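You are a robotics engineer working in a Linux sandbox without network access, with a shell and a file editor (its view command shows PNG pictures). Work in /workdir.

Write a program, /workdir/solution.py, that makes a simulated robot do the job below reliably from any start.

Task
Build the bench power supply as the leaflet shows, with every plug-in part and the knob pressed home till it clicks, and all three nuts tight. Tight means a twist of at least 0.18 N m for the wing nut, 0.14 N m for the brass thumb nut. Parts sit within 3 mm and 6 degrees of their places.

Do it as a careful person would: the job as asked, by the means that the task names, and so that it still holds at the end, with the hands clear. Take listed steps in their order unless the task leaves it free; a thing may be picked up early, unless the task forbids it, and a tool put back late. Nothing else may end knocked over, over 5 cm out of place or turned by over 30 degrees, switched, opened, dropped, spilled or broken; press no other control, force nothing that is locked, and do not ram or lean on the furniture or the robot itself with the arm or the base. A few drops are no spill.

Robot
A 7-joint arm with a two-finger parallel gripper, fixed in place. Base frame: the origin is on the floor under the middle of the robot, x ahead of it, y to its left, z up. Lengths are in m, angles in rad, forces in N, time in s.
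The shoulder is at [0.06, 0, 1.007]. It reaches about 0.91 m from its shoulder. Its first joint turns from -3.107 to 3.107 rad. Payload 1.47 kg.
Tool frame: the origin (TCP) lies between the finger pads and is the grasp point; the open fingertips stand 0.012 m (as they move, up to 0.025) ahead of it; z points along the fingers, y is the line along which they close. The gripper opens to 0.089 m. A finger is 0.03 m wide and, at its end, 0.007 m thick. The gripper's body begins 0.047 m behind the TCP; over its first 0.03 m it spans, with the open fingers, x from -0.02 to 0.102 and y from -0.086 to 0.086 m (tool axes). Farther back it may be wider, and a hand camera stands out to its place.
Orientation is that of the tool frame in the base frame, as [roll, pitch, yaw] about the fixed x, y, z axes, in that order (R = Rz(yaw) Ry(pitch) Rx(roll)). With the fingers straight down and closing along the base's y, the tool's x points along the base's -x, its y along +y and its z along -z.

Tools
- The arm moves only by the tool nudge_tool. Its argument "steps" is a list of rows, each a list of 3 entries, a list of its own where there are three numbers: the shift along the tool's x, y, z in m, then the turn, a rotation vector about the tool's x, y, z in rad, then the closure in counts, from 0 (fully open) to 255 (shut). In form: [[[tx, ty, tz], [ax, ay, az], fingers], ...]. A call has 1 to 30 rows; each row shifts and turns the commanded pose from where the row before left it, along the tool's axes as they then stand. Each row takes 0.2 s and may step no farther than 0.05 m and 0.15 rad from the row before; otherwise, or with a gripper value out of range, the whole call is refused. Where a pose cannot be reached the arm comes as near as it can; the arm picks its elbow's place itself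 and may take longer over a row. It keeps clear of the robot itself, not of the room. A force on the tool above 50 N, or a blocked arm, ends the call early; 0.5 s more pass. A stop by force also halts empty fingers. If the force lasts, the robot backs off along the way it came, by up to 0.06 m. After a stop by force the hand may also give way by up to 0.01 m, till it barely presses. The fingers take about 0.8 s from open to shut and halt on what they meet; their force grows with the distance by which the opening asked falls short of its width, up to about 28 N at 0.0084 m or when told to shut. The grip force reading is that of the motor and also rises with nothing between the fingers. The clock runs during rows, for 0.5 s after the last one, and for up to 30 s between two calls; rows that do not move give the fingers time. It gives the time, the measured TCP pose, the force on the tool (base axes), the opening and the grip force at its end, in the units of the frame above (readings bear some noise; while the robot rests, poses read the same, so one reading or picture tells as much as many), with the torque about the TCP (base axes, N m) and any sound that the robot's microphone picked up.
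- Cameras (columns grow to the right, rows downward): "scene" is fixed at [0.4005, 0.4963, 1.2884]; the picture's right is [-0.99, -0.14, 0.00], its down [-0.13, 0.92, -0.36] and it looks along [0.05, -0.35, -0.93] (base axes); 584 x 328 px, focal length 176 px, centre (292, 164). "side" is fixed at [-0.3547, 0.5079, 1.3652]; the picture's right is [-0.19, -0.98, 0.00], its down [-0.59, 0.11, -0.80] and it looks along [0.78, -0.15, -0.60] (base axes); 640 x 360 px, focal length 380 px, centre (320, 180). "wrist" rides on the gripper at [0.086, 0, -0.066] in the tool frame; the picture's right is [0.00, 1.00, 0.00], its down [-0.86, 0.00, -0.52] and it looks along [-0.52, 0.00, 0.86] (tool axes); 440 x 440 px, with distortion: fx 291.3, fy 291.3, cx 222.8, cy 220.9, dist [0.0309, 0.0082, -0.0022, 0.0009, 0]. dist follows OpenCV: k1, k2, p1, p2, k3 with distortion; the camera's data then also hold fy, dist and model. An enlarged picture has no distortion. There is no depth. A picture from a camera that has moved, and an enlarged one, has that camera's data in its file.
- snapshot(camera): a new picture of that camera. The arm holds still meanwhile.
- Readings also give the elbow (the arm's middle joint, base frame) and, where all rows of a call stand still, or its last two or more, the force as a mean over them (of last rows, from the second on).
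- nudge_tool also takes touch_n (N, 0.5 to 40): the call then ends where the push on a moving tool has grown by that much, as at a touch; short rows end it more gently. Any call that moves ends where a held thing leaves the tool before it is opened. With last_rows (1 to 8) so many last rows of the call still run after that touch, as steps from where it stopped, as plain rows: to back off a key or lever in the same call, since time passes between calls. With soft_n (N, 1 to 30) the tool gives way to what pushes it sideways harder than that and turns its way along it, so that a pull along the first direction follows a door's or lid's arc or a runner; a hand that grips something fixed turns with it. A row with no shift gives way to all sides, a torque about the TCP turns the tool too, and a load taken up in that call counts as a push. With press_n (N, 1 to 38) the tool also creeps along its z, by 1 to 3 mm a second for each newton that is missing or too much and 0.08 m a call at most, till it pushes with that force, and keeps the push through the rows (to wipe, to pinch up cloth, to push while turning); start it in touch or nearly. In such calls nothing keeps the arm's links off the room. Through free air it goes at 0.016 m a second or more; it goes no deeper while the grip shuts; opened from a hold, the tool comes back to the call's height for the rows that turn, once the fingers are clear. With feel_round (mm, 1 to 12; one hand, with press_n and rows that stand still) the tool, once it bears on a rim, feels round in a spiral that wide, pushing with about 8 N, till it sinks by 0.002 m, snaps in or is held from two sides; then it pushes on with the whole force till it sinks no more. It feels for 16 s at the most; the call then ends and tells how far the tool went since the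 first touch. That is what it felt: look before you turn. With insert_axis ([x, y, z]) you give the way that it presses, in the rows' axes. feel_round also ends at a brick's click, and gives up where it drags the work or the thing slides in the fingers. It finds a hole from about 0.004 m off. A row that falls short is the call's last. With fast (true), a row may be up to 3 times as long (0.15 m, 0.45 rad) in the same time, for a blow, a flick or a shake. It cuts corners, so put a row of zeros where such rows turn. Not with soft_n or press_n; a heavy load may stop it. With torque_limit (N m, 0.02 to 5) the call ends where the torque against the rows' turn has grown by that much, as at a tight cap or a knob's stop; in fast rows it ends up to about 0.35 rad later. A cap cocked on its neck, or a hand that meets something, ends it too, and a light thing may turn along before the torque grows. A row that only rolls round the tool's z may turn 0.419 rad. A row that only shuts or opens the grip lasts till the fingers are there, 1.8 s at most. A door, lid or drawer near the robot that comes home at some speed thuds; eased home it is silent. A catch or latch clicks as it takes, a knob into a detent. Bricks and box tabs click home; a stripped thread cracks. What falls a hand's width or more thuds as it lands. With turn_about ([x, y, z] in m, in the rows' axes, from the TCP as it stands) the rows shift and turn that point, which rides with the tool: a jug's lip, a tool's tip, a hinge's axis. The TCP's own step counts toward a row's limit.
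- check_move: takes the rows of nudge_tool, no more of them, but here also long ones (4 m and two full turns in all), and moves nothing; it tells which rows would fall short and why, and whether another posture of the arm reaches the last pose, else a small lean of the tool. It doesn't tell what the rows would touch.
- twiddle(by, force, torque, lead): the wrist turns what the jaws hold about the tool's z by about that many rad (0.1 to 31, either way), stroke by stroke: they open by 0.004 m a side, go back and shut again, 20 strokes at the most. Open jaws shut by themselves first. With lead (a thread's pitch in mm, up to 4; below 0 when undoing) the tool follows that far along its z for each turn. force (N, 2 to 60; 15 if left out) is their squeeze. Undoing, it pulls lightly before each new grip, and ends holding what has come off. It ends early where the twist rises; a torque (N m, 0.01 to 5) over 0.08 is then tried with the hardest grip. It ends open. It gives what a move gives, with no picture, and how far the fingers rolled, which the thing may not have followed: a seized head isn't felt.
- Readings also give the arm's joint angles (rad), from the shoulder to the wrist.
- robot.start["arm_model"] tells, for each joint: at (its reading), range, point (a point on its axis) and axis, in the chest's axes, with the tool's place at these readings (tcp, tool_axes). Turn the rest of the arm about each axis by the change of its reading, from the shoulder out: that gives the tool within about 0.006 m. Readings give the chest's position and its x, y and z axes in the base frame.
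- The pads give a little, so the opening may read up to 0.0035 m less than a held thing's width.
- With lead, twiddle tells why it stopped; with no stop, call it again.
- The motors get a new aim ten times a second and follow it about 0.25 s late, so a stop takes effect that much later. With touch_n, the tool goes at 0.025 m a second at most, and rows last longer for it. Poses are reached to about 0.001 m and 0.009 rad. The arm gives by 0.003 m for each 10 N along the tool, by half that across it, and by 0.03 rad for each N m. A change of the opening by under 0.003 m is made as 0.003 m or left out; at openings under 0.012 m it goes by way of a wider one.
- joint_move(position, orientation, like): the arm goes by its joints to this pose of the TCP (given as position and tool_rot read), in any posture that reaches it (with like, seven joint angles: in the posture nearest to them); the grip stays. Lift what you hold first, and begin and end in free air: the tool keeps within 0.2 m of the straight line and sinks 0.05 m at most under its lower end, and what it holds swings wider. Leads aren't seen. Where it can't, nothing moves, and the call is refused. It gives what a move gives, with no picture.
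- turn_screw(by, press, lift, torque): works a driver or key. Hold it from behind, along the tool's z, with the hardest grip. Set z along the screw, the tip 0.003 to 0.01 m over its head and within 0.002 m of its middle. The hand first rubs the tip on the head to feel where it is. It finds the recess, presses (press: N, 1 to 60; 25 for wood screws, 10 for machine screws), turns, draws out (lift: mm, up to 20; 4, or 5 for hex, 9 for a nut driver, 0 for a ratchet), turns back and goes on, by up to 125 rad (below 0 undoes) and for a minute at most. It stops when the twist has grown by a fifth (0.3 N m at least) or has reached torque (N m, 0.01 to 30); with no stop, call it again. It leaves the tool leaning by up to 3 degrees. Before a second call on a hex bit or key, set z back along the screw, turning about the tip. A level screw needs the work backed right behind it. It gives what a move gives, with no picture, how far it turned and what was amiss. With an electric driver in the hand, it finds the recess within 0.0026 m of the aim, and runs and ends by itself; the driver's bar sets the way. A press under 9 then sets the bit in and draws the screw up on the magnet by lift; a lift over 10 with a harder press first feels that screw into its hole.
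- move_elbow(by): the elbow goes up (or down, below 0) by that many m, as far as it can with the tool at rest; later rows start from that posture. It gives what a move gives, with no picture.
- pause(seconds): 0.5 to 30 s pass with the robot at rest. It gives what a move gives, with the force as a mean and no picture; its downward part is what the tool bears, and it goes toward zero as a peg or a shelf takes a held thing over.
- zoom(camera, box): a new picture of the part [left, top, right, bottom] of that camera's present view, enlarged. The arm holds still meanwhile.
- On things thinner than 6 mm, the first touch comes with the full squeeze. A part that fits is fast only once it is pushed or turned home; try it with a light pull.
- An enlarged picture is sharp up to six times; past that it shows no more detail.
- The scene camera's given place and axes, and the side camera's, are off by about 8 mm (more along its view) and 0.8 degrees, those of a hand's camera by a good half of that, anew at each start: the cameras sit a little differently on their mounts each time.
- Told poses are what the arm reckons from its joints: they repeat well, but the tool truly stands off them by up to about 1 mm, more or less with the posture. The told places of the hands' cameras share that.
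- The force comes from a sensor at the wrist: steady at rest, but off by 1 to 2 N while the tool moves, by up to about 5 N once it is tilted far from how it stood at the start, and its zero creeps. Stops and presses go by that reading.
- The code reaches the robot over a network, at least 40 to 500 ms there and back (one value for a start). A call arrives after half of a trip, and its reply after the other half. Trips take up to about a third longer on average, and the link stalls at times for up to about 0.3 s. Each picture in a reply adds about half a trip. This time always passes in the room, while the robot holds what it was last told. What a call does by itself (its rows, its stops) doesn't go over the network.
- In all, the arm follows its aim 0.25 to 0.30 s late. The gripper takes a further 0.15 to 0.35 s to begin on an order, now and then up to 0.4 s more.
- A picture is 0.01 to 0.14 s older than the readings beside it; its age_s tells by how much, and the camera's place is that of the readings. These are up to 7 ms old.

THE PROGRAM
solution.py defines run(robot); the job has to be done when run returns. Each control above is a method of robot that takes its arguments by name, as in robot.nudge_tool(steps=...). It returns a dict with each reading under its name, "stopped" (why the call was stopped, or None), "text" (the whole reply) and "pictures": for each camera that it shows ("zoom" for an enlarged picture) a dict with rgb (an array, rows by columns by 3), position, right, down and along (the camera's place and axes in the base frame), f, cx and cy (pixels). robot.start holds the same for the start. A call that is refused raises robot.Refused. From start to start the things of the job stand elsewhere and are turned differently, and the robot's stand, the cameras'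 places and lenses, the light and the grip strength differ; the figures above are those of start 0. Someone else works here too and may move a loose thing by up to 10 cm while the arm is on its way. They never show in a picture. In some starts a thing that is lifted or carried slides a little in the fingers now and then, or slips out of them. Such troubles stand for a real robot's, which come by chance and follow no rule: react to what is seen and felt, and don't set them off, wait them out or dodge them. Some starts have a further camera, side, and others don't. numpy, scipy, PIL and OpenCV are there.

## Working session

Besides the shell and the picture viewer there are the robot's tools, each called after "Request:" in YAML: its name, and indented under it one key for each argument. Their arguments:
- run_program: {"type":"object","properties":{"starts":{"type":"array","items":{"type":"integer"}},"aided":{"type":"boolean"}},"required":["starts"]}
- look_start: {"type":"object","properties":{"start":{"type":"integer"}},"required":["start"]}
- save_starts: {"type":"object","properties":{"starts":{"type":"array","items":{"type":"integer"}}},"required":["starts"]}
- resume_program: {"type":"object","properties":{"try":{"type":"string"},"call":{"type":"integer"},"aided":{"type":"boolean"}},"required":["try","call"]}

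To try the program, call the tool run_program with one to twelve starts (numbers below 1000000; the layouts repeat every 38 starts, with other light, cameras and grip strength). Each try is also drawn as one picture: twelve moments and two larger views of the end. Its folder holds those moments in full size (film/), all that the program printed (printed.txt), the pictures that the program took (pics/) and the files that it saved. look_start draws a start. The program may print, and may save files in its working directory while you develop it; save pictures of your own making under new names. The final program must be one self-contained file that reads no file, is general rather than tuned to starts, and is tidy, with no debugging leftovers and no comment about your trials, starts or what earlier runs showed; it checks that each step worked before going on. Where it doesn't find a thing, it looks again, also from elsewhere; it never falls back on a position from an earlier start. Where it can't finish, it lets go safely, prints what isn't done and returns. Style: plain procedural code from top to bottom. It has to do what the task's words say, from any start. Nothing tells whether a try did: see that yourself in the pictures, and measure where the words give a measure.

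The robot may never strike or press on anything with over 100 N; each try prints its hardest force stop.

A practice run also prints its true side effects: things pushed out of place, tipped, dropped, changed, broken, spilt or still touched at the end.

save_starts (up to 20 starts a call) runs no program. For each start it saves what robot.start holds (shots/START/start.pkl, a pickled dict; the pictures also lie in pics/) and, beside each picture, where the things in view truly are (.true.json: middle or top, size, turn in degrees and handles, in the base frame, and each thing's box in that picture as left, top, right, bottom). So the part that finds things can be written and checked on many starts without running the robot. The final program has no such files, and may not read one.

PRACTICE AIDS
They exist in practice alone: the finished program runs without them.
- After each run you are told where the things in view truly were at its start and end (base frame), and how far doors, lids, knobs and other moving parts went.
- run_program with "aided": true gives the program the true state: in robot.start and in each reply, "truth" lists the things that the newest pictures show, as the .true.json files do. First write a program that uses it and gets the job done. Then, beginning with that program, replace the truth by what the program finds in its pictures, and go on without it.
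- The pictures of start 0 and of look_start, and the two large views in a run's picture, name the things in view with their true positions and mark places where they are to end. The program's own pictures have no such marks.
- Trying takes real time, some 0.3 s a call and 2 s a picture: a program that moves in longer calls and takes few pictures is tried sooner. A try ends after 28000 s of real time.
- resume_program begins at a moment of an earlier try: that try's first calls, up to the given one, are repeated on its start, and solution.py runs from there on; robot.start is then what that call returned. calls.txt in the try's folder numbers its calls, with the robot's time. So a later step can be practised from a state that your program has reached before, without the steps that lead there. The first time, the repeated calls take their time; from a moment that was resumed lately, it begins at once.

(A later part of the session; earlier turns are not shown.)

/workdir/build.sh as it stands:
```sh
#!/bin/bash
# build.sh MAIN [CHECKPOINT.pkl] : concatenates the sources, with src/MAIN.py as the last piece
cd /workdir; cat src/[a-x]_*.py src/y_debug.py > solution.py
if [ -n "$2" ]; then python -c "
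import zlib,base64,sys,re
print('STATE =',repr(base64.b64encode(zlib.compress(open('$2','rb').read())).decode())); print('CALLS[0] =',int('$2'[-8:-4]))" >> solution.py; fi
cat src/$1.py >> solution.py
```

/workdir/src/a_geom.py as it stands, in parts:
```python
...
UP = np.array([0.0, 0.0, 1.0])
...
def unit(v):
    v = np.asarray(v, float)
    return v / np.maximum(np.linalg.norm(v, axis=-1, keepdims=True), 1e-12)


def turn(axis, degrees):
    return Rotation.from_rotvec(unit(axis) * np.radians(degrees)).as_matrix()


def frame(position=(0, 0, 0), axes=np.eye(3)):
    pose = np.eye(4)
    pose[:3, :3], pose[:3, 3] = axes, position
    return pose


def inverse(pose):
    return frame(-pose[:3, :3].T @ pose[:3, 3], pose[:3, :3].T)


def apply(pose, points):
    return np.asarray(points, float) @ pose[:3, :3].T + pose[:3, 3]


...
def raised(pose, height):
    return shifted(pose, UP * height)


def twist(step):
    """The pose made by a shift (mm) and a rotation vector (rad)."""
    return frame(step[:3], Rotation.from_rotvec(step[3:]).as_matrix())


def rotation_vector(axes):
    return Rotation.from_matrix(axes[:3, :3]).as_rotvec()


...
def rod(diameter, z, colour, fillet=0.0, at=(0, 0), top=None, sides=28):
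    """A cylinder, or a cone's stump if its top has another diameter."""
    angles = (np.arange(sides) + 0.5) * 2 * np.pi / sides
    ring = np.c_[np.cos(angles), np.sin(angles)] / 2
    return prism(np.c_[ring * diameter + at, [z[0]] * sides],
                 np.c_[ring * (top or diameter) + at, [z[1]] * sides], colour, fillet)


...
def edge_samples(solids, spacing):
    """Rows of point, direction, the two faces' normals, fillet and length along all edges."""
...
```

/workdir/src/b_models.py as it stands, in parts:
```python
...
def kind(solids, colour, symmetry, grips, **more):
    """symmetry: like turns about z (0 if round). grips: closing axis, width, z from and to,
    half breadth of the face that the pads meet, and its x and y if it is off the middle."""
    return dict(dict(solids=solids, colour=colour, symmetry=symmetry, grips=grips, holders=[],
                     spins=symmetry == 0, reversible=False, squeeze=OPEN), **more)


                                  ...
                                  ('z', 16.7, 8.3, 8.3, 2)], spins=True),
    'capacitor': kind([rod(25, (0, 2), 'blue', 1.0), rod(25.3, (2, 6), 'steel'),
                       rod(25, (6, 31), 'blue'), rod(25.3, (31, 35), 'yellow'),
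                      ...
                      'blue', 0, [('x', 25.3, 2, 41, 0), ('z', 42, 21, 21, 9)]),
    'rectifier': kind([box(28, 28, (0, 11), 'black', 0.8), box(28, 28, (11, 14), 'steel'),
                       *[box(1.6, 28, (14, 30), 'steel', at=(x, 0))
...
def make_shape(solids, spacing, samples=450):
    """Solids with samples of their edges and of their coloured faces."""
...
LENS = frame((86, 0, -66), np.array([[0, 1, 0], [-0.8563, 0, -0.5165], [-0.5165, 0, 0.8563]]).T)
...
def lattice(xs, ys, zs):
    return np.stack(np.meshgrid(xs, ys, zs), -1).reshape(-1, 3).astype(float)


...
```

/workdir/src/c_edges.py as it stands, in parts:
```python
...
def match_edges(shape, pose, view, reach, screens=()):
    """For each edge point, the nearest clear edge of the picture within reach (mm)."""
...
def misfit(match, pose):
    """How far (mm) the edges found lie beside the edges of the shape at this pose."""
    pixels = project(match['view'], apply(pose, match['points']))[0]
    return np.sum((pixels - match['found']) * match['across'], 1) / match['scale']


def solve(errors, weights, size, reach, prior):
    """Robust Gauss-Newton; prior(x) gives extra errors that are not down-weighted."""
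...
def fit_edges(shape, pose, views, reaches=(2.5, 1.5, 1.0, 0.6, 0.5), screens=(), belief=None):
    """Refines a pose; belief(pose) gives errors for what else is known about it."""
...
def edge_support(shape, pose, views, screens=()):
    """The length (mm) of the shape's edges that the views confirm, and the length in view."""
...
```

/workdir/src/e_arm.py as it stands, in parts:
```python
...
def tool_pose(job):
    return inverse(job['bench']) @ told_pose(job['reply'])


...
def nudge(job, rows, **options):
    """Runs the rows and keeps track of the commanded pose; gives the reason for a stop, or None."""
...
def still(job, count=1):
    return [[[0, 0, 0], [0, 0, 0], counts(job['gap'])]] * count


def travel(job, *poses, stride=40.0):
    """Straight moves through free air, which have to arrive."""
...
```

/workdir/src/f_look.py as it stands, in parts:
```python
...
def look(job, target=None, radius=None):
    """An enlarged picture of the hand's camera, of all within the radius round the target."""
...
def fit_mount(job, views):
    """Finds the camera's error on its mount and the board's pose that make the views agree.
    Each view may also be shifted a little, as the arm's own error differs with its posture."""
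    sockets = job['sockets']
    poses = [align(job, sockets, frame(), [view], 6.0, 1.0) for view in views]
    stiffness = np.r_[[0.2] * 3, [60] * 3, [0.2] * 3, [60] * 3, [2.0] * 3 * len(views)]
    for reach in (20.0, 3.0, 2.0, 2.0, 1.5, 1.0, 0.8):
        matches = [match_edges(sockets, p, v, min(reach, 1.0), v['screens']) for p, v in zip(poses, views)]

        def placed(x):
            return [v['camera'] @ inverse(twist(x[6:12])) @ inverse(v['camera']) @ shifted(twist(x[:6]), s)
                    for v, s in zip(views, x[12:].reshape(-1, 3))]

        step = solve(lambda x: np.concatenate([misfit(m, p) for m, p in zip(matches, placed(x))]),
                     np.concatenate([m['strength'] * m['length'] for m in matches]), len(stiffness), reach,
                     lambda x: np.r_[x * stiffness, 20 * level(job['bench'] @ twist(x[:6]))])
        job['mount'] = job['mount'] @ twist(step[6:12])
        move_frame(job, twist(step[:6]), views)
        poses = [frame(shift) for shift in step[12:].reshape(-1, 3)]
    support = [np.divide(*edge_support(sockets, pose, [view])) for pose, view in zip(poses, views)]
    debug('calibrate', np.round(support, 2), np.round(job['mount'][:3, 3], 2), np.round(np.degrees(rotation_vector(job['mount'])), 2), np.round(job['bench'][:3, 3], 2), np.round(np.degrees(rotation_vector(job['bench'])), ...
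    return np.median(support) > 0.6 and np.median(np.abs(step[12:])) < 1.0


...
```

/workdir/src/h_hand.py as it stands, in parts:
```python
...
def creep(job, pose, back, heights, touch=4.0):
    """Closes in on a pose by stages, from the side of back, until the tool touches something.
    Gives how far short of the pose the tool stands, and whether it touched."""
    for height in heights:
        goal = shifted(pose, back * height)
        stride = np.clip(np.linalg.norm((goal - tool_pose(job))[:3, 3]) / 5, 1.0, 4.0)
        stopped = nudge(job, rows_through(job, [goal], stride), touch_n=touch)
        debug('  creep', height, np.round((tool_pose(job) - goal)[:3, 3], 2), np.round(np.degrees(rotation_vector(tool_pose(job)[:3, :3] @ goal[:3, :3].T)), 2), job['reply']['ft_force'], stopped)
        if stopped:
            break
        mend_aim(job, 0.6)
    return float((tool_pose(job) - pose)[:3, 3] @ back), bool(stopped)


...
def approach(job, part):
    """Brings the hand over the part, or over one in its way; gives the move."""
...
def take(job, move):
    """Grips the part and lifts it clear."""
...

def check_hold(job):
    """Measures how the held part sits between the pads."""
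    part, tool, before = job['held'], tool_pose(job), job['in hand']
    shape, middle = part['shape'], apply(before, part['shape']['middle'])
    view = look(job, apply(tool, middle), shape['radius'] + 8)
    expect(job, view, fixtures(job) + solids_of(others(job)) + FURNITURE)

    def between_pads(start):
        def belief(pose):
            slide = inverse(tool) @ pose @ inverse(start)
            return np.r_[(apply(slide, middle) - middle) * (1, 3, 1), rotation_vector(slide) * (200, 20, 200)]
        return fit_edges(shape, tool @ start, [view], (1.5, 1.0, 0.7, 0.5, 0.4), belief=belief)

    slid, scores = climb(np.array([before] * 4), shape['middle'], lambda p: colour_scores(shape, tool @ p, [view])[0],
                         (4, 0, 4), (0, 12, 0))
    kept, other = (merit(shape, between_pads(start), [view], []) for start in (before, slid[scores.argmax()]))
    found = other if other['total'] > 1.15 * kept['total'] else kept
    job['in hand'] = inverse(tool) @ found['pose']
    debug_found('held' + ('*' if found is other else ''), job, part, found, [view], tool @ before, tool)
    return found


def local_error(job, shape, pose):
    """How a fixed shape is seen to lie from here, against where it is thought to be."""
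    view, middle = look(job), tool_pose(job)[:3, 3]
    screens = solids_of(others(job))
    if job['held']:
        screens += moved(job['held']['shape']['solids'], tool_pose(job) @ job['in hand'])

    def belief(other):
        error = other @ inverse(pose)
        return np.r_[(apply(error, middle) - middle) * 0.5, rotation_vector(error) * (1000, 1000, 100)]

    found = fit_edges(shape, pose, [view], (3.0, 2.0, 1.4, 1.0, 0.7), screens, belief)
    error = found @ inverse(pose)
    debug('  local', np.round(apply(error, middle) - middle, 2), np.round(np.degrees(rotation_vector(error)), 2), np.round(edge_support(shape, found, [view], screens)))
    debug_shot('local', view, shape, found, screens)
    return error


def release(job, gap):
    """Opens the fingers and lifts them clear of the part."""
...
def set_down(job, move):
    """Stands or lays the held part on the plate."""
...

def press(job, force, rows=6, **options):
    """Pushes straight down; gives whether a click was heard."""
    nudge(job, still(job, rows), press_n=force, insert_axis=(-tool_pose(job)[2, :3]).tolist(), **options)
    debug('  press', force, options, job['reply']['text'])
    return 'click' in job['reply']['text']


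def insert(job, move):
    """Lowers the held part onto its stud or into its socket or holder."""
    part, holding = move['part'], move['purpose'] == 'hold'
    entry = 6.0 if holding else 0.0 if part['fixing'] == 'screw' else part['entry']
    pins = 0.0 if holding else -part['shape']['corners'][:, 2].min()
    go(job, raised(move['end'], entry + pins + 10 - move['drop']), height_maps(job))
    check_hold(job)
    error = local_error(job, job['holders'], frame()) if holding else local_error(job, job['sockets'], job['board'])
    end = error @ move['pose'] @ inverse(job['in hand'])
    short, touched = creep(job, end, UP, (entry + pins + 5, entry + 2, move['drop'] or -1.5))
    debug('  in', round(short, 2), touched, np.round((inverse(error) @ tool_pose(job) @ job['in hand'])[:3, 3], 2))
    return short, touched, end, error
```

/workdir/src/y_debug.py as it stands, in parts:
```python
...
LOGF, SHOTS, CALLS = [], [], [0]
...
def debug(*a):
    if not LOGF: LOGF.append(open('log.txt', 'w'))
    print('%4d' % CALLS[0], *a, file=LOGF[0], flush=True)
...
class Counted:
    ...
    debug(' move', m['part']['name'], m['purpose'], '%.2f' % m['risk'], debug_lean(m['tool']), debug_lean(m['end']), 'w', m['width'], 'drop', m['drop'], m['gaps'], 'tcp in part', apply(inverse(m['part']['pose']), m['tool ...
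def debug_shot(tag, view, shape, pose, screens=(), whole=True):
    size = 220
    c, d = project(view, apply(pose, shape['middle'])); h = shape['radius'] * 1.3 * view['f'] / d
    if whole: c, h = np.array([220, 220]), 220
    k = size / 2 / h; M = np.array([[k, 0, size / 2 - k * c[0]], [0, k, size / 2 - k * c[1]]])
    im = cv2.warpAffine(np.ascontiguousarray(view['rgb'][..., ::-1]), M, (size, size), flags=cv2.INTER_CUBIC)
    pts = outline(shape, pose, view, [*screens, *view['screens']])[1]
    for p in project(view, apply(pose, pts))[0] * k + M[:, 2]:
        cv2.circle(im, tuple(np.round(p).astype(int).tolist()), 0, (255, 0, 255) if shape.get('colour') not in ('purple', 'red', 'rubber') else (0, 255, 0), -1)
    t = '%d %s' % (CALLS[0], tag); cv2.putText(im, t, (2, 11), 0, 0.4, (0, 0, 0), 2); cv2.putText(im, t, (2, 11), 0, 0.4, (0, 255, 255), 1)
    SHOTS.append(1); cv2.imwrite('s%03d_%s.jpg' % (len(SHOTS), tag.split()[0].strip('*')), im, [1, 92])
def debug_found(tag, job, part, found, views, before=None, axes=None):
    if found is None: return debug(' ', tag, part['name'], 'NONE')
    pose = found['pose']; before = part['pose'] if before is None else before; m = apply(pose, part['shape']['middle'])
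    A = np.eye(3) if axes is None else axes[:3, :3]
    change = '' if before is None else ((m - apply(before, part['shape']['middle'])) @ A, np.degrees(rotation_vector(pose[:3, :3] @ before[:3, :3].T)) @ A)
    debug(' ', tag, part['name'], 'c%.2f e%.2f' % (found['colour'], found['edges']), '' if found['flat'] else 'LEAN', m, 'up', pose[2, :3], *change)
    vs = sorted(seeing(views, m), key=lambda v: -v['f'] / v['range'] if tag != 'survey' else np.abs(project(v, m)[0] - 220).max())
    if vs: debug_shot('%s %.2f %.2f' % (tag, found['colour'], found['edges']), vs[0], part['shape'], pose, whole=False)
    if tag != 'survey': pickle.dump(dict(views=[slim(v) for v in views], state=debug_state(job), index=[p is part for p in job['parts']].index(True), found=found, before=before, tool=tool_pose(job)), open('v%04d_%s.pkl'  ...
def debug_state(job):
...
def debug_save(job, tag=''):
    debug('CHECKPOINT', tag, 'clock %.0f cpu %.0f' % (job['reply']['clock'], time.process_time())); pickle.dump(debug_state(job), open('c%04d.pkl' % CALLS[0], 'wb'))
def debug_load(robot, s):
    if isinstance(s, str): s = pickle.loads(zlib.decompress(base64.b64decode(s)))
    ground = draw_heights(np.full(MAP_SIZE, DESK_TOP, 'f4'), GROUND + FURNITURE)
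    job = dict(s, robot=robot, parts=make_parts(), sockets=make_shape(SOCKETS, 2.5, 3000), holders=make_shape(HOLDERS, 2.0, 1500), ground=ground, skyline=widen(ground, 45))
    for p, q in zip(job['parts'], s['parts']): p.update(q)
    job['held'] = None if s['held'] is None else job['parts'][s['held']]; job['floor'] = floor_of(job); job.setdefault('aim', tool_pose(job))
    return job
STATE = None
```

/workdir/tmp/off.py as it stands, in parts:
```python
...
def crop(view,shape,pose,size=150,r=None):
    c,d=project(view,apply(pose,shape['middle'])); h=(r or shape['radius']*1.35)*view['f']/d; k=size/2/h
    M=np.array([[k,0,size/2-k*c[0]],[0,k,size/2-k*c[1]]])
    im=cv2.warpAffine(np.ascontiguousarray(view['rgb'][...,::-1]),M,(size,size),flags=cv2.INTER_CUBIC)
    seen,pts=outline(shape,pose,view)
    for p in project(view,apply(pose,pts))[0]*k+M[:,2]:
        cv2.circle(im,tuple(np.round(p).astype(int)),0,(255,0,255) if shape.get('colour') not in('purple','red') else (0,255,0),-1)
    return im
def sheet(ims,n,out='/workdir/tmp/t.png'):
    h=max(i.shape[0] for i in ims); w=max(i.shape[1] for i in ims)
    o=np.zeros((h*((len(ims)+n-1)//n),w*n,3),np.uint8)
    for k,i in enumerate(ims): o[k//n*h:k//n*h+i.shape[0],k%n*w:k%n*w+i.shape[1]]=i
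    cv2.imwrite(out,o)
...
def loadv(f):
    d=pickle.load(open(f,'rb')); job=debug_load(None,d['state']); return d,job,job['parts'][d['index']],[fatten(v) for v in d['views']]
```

View /workdir/tmp/t.png

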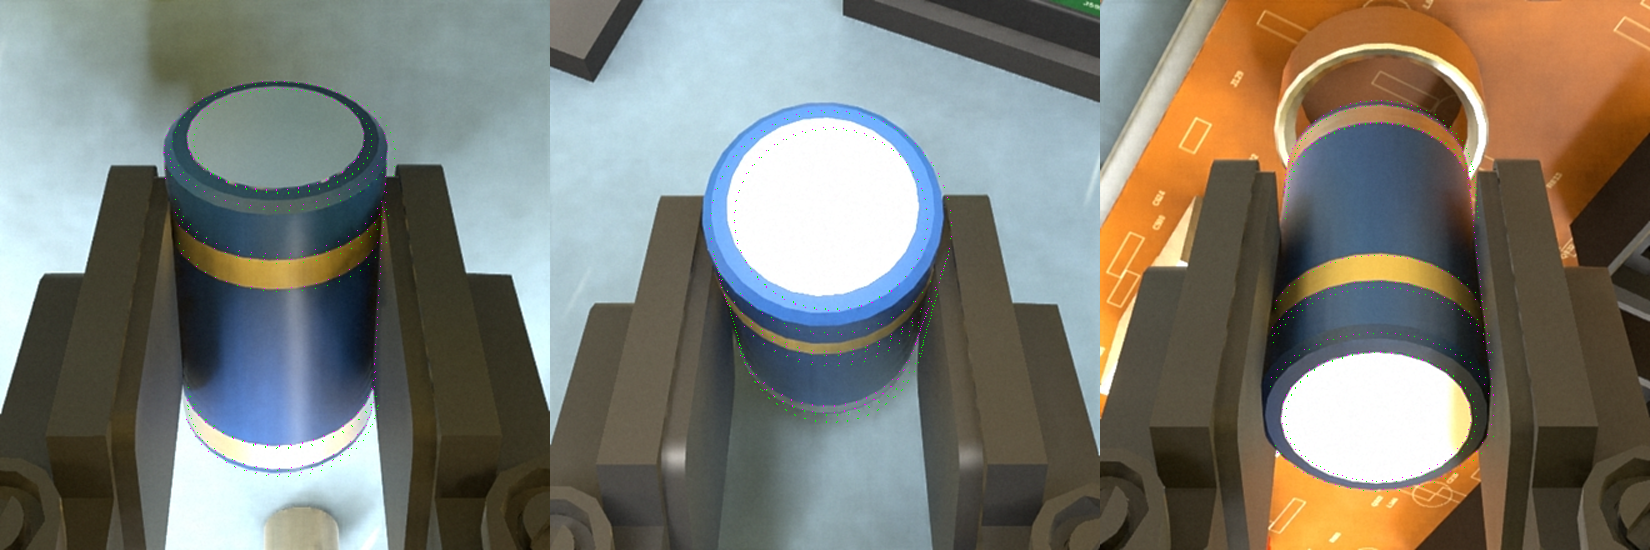

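```bash
cd /workdir/tmp; cat > dims2.py <<'E'
from off import *
def fit_dims(build, x0, cases, names=None, rounds=4, damp=1.0):
    """cases: list of (views, pose). build(x)->solids"""
    x=np.array(x0,float); poses=[p for v,p in cases]
    for r in range(rounds):
        sh=make_shape(build(x),1.0); reach=(1.0,0.7,0.5,0.4,0.4,0.4)[r]
        poses=[fit_edges(sh,p,V,(1.2,0.8,0.5) if r==0 else (reach,reach)) for (V,_),p in zip(cases,poses)]
        M=[[m for m in (match_edges(sh,p,v,reach,v['screens']) for v in V) if m] for (V,_),p in zip(cases,poses)]
        # derivative of edge points wrt dims: nearest sample in perturbed shape
        from scipy.spatial import cKDTree
        D=[]
        for i in range(len(x)):
            y=x.copy(); y[i]+=0.02; e=edge_samples(build(y),1.0); t=cKDTree(np.c_[e[:,:3],e[:,3:12]*3]); d,j=t.query(np.c_[sh['edges'][:,:3],sh['edges'][:,3:12]*3])
            dd=(e[j,:3]-sh['edges'][:,:3]); dd-=sh['edges'][:,3:6]*np.sum(dd*sh['edges'][:,3:6],1)[:,None]; D.append(np.where(np.linalg.norm(dd,axis=1)[:,None]<0.05,dd,0)/0.02)
        D=np.array(D); n=len(x)
        def err(z):
            return np.concatenate([misfit(dict(m,points=m['points']+np.tensordot(z[:n],D[:,m['seen']],1)),p@twist(z[n+6*k:n+6*k+6])) for k,(ms,p) in enumerate(zip(M,poses)) for m in ms])
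        w=np.concatenate([m['strength']*m['length'] for ms in M for m in ms])
        s=solve(err,w,n+6*len(cases),reach,lambda z:np.r_[z[:n]*damp,z[n:]*0.3])
        x+=s[:n]; poses=[p@twist(s[n+6*k:n+6*k+6]) for k,p in enumerate(poses)]
        sh=make_shape(build(x),1.0)
        print(np.round(x,2),[round(np.divide(*edge_support(sh,p,V)),2) for (V,_),p in zip(cases,poses)])
    return x,poses,sh
E
cat > t3.py <<'E'
from dims2 import *
cases=[]
for f in ('v0253_close','v0264_held','v0274_close','v0286_held','v0296_close','v0307_held'):
    d,job,part,V=loadv(f'/workdir/runs/020_start1/{f}.pkl'); cases.append((V,d['before'] if 'held' in f else d['found']['pose']))
def build(x):
    c,a,b,y0,y1,top,dt,db,cb=x
    return [rod(25-2*cb,(0,cb),'blue',top=25),rod(25,(cb,a),'blue'),rod(db,(a,b),'steel'),rod(25,(b,y0),'blue'),rod(db,(y0,y1),'yellow'),rod(25,(y1,42-c),'blue'),rod(25,(42-c,42),'blue',top=25-2*c),rod(dt,(42,top),'steel')]
x,poses,sh=fit_dims(build,[1.2,2,6,31,35,42.1,19.8,25.3,1.2],cases,rounds=5)
for (V,p0),p in zip(cases,poses): print(apply(p,sh['middle'])-apply(p0,sh['middle']),p[:3,2])
sheet([crop(V[-1],sh,p,300) for (V,_),p in zip(cases,poses)],6)
E
python t3.py
```

```text
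[ 1.03  1.99  6.13 30.82 34.99 42.28 19.71 25.09  1.27] [np.float64(0.91), np.float64(0.96), np.float64(0.93), np.float64(0.65), np.float64(0.84), np.float64(0.93)]
[ 1.03  1.96  6.12 30.8  34.98 42.3  19.7  25.04  1.15] [np.float64(0.91), np.float64(0.96), np.float64(0.93), np.float64(0.69), np.float64(0.84), np.float64(0.93)]
[ 1.03  1.96  6.11 30.8  34.97 42.3  19.69 25.04  1.09] [np.float64(0.91), np.float64(0.96), np.float64(0.93), np.float64(0.7), np.float64(0.83), np.float64(0.94)]
[ 1.02  1.97  6.12 30.8  34.97 42.31 19.7  25.04  1.08] [np.float64(0.91), np.float64(0.96), np.float64(0.93), np.float64(0.7), np.float64(0.82), np.float64(0.93)]
[ 1.02  1.97  6.12 30.8  34.97 42.31 19.7  25.04  1.08] [np.float64(0.91), np.float64(0.96), np.float64(0.93), np.float64(0.7), np.float64(0.82), np.float64(0.93)]
[0.05 0.03 0.28] [ 0.91  0.42 -0.  ]
[-0.14  0.72 -0.11] [ 0.92  0.38 -0.  ]
[0.08 0.04 0.25] [ 0.92  0.38 -0.  ]
[ 0.74  1.06 -2.61] [-0.03 -0.01  1.  ]
[ 0.02 -0.09 -0.14] [ 0. -0.  1.]
[0.02 0.67 0.19] [0.01 0.   1.  ]
```

View /workdir/tmp/t.png

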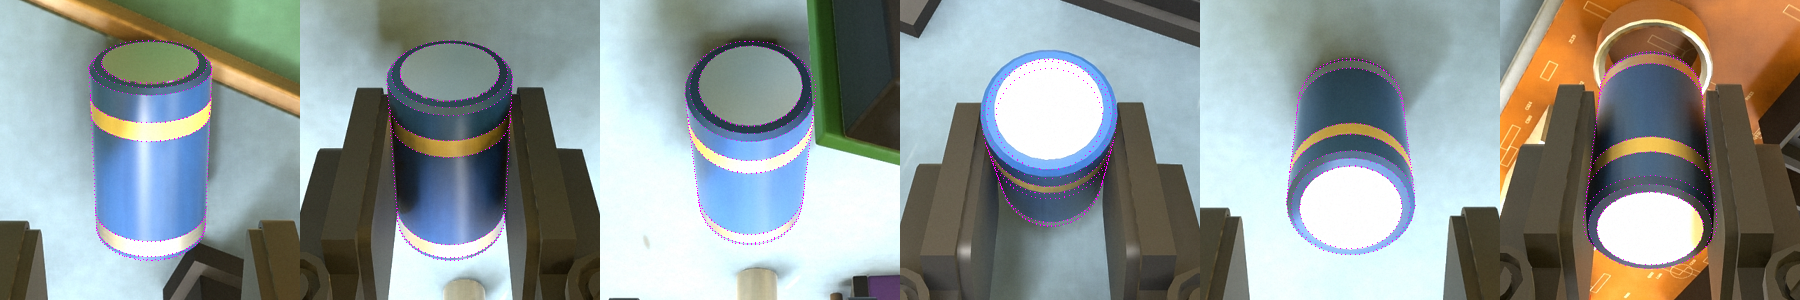

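```bash
cd /workdir
python - <<'E'
def sub(f,a,b,n=1):
    s=open(f).read(); assert a in s,(f,a); open(f,'w').write(s.replace(a,b,n))
def between(f,a,b,new):
    s=open(f).read(); i=s.index(a); j=s.index(b,i) if b else len(s); open(f,'w').write(s[:i]+new+s[j:])
between('src/b_models.py',"    'capacitor': kind(","    'rectifier': kind(","""    'capacitor': kind([rod(22.8, (0, 1.1), 'blue', top=25), rod(25, (1.1, 2), 'blue'),
                       rod(25.04, (2, 6.1), 'steel'), rod(25, (6.1, 30.8), 'blue'),
                       rod(25.04, (30.8, 35), 'yellow'), rod(25, (35, 41), 'blue'),
                       rod(25, (41, 42), 'blue', top=23), rod(19.7, (42, 42.3), 'steel')],
                      'blue', 0, [('x', 25, 2, 41, 0), ('z', 42.3, 21, 21, 9)]),
""")
between('src/h_hand.py',"def check_hold(job):","def local_error(",'''def check_hold(job):
    """Measures how the held part sits between the pads, in case it has slid."""
    part, tool, before = job['held'], tool_pose(job), job['in hand']
    shape, middle = part['shape'], apply(before, part['shape']['middle'])
    view, sight = look(job, apply(tool, middle), shape['radius'] + 10), unit(middle - LENS[:3, 3])

    def slide(pose, start):
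        change = inverse(tool) @ pose @ inverse(start)
        return apply(change, middle) - middle, rotation_vector(change)

    def rate(x, z, pitch):
        start = frame(middle + (x, 0, z), turn((0, 1, 0), pitch)) @ frame(-middle) @ before

        def between_pads(pose):
            shift, spin = slide(pose, start)
            return np.r_[2 * shift @ sight, shift[1], spin * (100, 15, 100)]

        pose = fit_edges(shape, tool @ start, [view], (2.0, 1.3, 0.8, 0.5, 0.4), belief=between_pads)
        confirmed, length = edge_support(shape, pose, [view])
        shift, spin = slide(pose, before)
        oddness = np.linalg.norm(tool[:3, :3] @ shift * (0.02, 0.02, 0.008)) + 0.25 * np.linalg.norm(spin)
        return dict(pose=pose, edges=confirmed / (length + 1), worth=confirmed / (length + 1) - oddness, colour=0, flat=True)

    found = kept = rate(0, 0, 0)
    for step in (3.0, 7.0):
        if found['edges'] < 0.84 - 0.03 * step:
            guesses = lattice([-step, 0, step], [-step, 0, step], [-3 * step, 0, 3 * step])
            found = max([found] + [rate(*guess) for guess in guesses], key=lambda f: f['worth'])
    job['in hand'] = inverse(tool) @ found['pose']
    debug_found('held' + ('' if found is kept else '*%.2f' % kept['edges']), job, part, found, [view], tool @ before, tool)
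    return found


''')
between('src/h_hand.py',"def press(job","def insert(",'''def press(job, force, rows=6, **options):
    """Pushes straight down and eases off again; gives whether a click was heard."""
    down = (-job['aim'][2, :3]).tolist()
    nudge(job, still(job, rows), press_n=force, insert_axis=down, **options)
    debug_rep(job, 'press %s %s' % (force, options))
    heard = job['reply']['text']
    nudge(job, still(job, 5), press_n=2, insert_axis=down)
    debug_rep(job, 'ease')
    return 'click' in heard


''')
sub('src/h_hand.py',"    short, touched = creep(job, end, UP, (entry + pins + 5,","    travel(job, raised(end, entry + pins + 8))\n    short, touched = creep(job, end, UP, (entry + pins + 4,")
sub('src/y_debug.py',"def debug_shot(","""def debug_rep(job, tag):
    r = job['reply']; t = tool_pose(job)
    debug('  ', tag, (t @ job['in hand'] if job['held'] else t)[:3, 3], 'aim', (job['aim'] - t)[:3, 3], r['ft_force'], r['wrist_torque'], r['finger_gap'], [l[:150] for l in r['text'].split('\\n')[12:] if not l.startswith('chest')])
def debug_shot(""")
sub('src/y_debug.py',"tag.split()[0].strip('*')","tag.split()[0].split('*')[0]")
sub('src/y_debug.py',"(CALLS[0], tag.strip('*'))","(CALLS[0], tag.split('*')[0])")
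sub('src/h_hand.py',"job['reply']['ft_force'], stopped)","job['reply']['ft_force'], stopped and stopped[:45])")
E
cat > src/z_exp.py <<'E'
def run(robot):
    robot = Counted(robot)
    job = debug_load(robot, STATE)
    for part in job['parts'][:4]: part.update(placed=True, done=True, pose=job['board'] @ part['seat'])
    for part in job['parts'][4:9]:
        for _ in range(4):
            move = approach(job, part)
            take(job, move)
            if move['purpose'] in ('turn', 'shift'):
                set_down(job, move); continue
            short, touched, end, error = insert(job, move); debug_rep(job, 'touch')
            if move['purpose'] == 'hold':
                if short > 3: press(job, 10, feel_round=3)
                release(job, move['gaps'][1]); continue
            if short > part['entry'] - 1: press(job, 10, feel_round=3)
            for f in (8, 14, 20, 26, 32):
                if press(job, f, 4): break
            check_hold(job)
            release(job, move['gaps'][1]); part['placed'] = part['done'] = True
            break
        debug_save(job, part['name'])
E
./build.sh z_exp runs/019_start1/c0247.pkl
```

```text
(no output)
```

Request:
resume_program:
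  try: "019_start1"
  call: 247

```text
start 1: the program ran to its end; ended at 774 s after 286 calls; force stops 0; side effects: none; picture: runs/021_start1/film.png
truly, at the start (base frame, m): red rubber pad middle [0.162, 0.685, 0.762], turned -45.0 degrees; copper ring transformer middle [0.095, 0.645, 0.765], turned -56.0 degrees; steel clamp disc middle [0.035, 0.558, 0.764], turned -45.0 degrees; white spacer middle [0.464, 0.232, 0.768], turned 34.0 degrees; white spacer middle [0.623, 0.121, 0.768], turned -65.0 degrees; black meter panel middle [0.254, 0.296, 0.77], turned -45.0 degrees; wing nut middle [0.148, 0.492, 0.757], turned -48.0 degrees; orange plug-in relay middle [0.5, 0.123, 0.761], turned -57.0 degrees; white plug-in relay middle [0.642, 0.072, 0.75], turned -107.0 degrees; purple plug-in relay middle [0.434, 0.192, 0.761], turned -107.0 degrees; red blade fuse middle [0.049, 0.477, 0.756], turned 156.0 degrees; yellow blade fuse middle [0.148, 0.573, 0.756], turned 122.0 degrees; finned rectifier middle [0.104, 0.436, 0.765], turned 45.0 degrees; green regulator card middle [0.59, 0.144, 0.782], turned -45.0 degrees; green terminal block middle [0.411, 0.133, 0.757], turned 27.0 degrees; blue can capacitor middle [0.522, 0.0, 0.763], turned 47.0 degrees
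truly, at the end (base frame, m): red rubber pad middle [0.333, 0.514, 0.764], turned -39.0 degrees; copper ring transformer middle [0.334, 0.514, 0.78], turned -37.0 degrees; steel clamp disc middle [0.334, 0.514, 0.797], turned -43.0 degrees; white spacer middle [0.464, 0.233, 0.768], turned 34.0 degrees; white spacer middle [0.623, 0.122, 0.768], turned -65.0 degrees; black meter panel middle [0.254, 0.297, 0.77], turned -45.0 degrees; wing nut middle [0.334, 0.514, 0.808], turned -85.0 degrees; orange plug-in relay middle [0.501, 0.124, 0.761], turned -52.0 degrees; white plug-in relay middle [0.642, 0.072, 0.75], turned -107.0 degrees; purple plug-in relay middle [0.434, 0.193, 0.761], turned -103.0 degrees; red blade fuse middle [0.049, 0.478, 0.756], turned 156.0 degrees; yellow blade fuse middle [0.148, 0.573, 0.756], turned 122.0 degrees; finned rectifier middle [0.386, 0.472, 0.783], turned -45.0 degrees; green regulator card middle [0.482, 0.364, 0.796], turned -45.0 degrees; green terminal block middle [0.43, 0.309, 0.78], turned -45.0 degrees; blue can capacitor middle [0.452, 0.405, 0.784], turned -21.0 degrees
```

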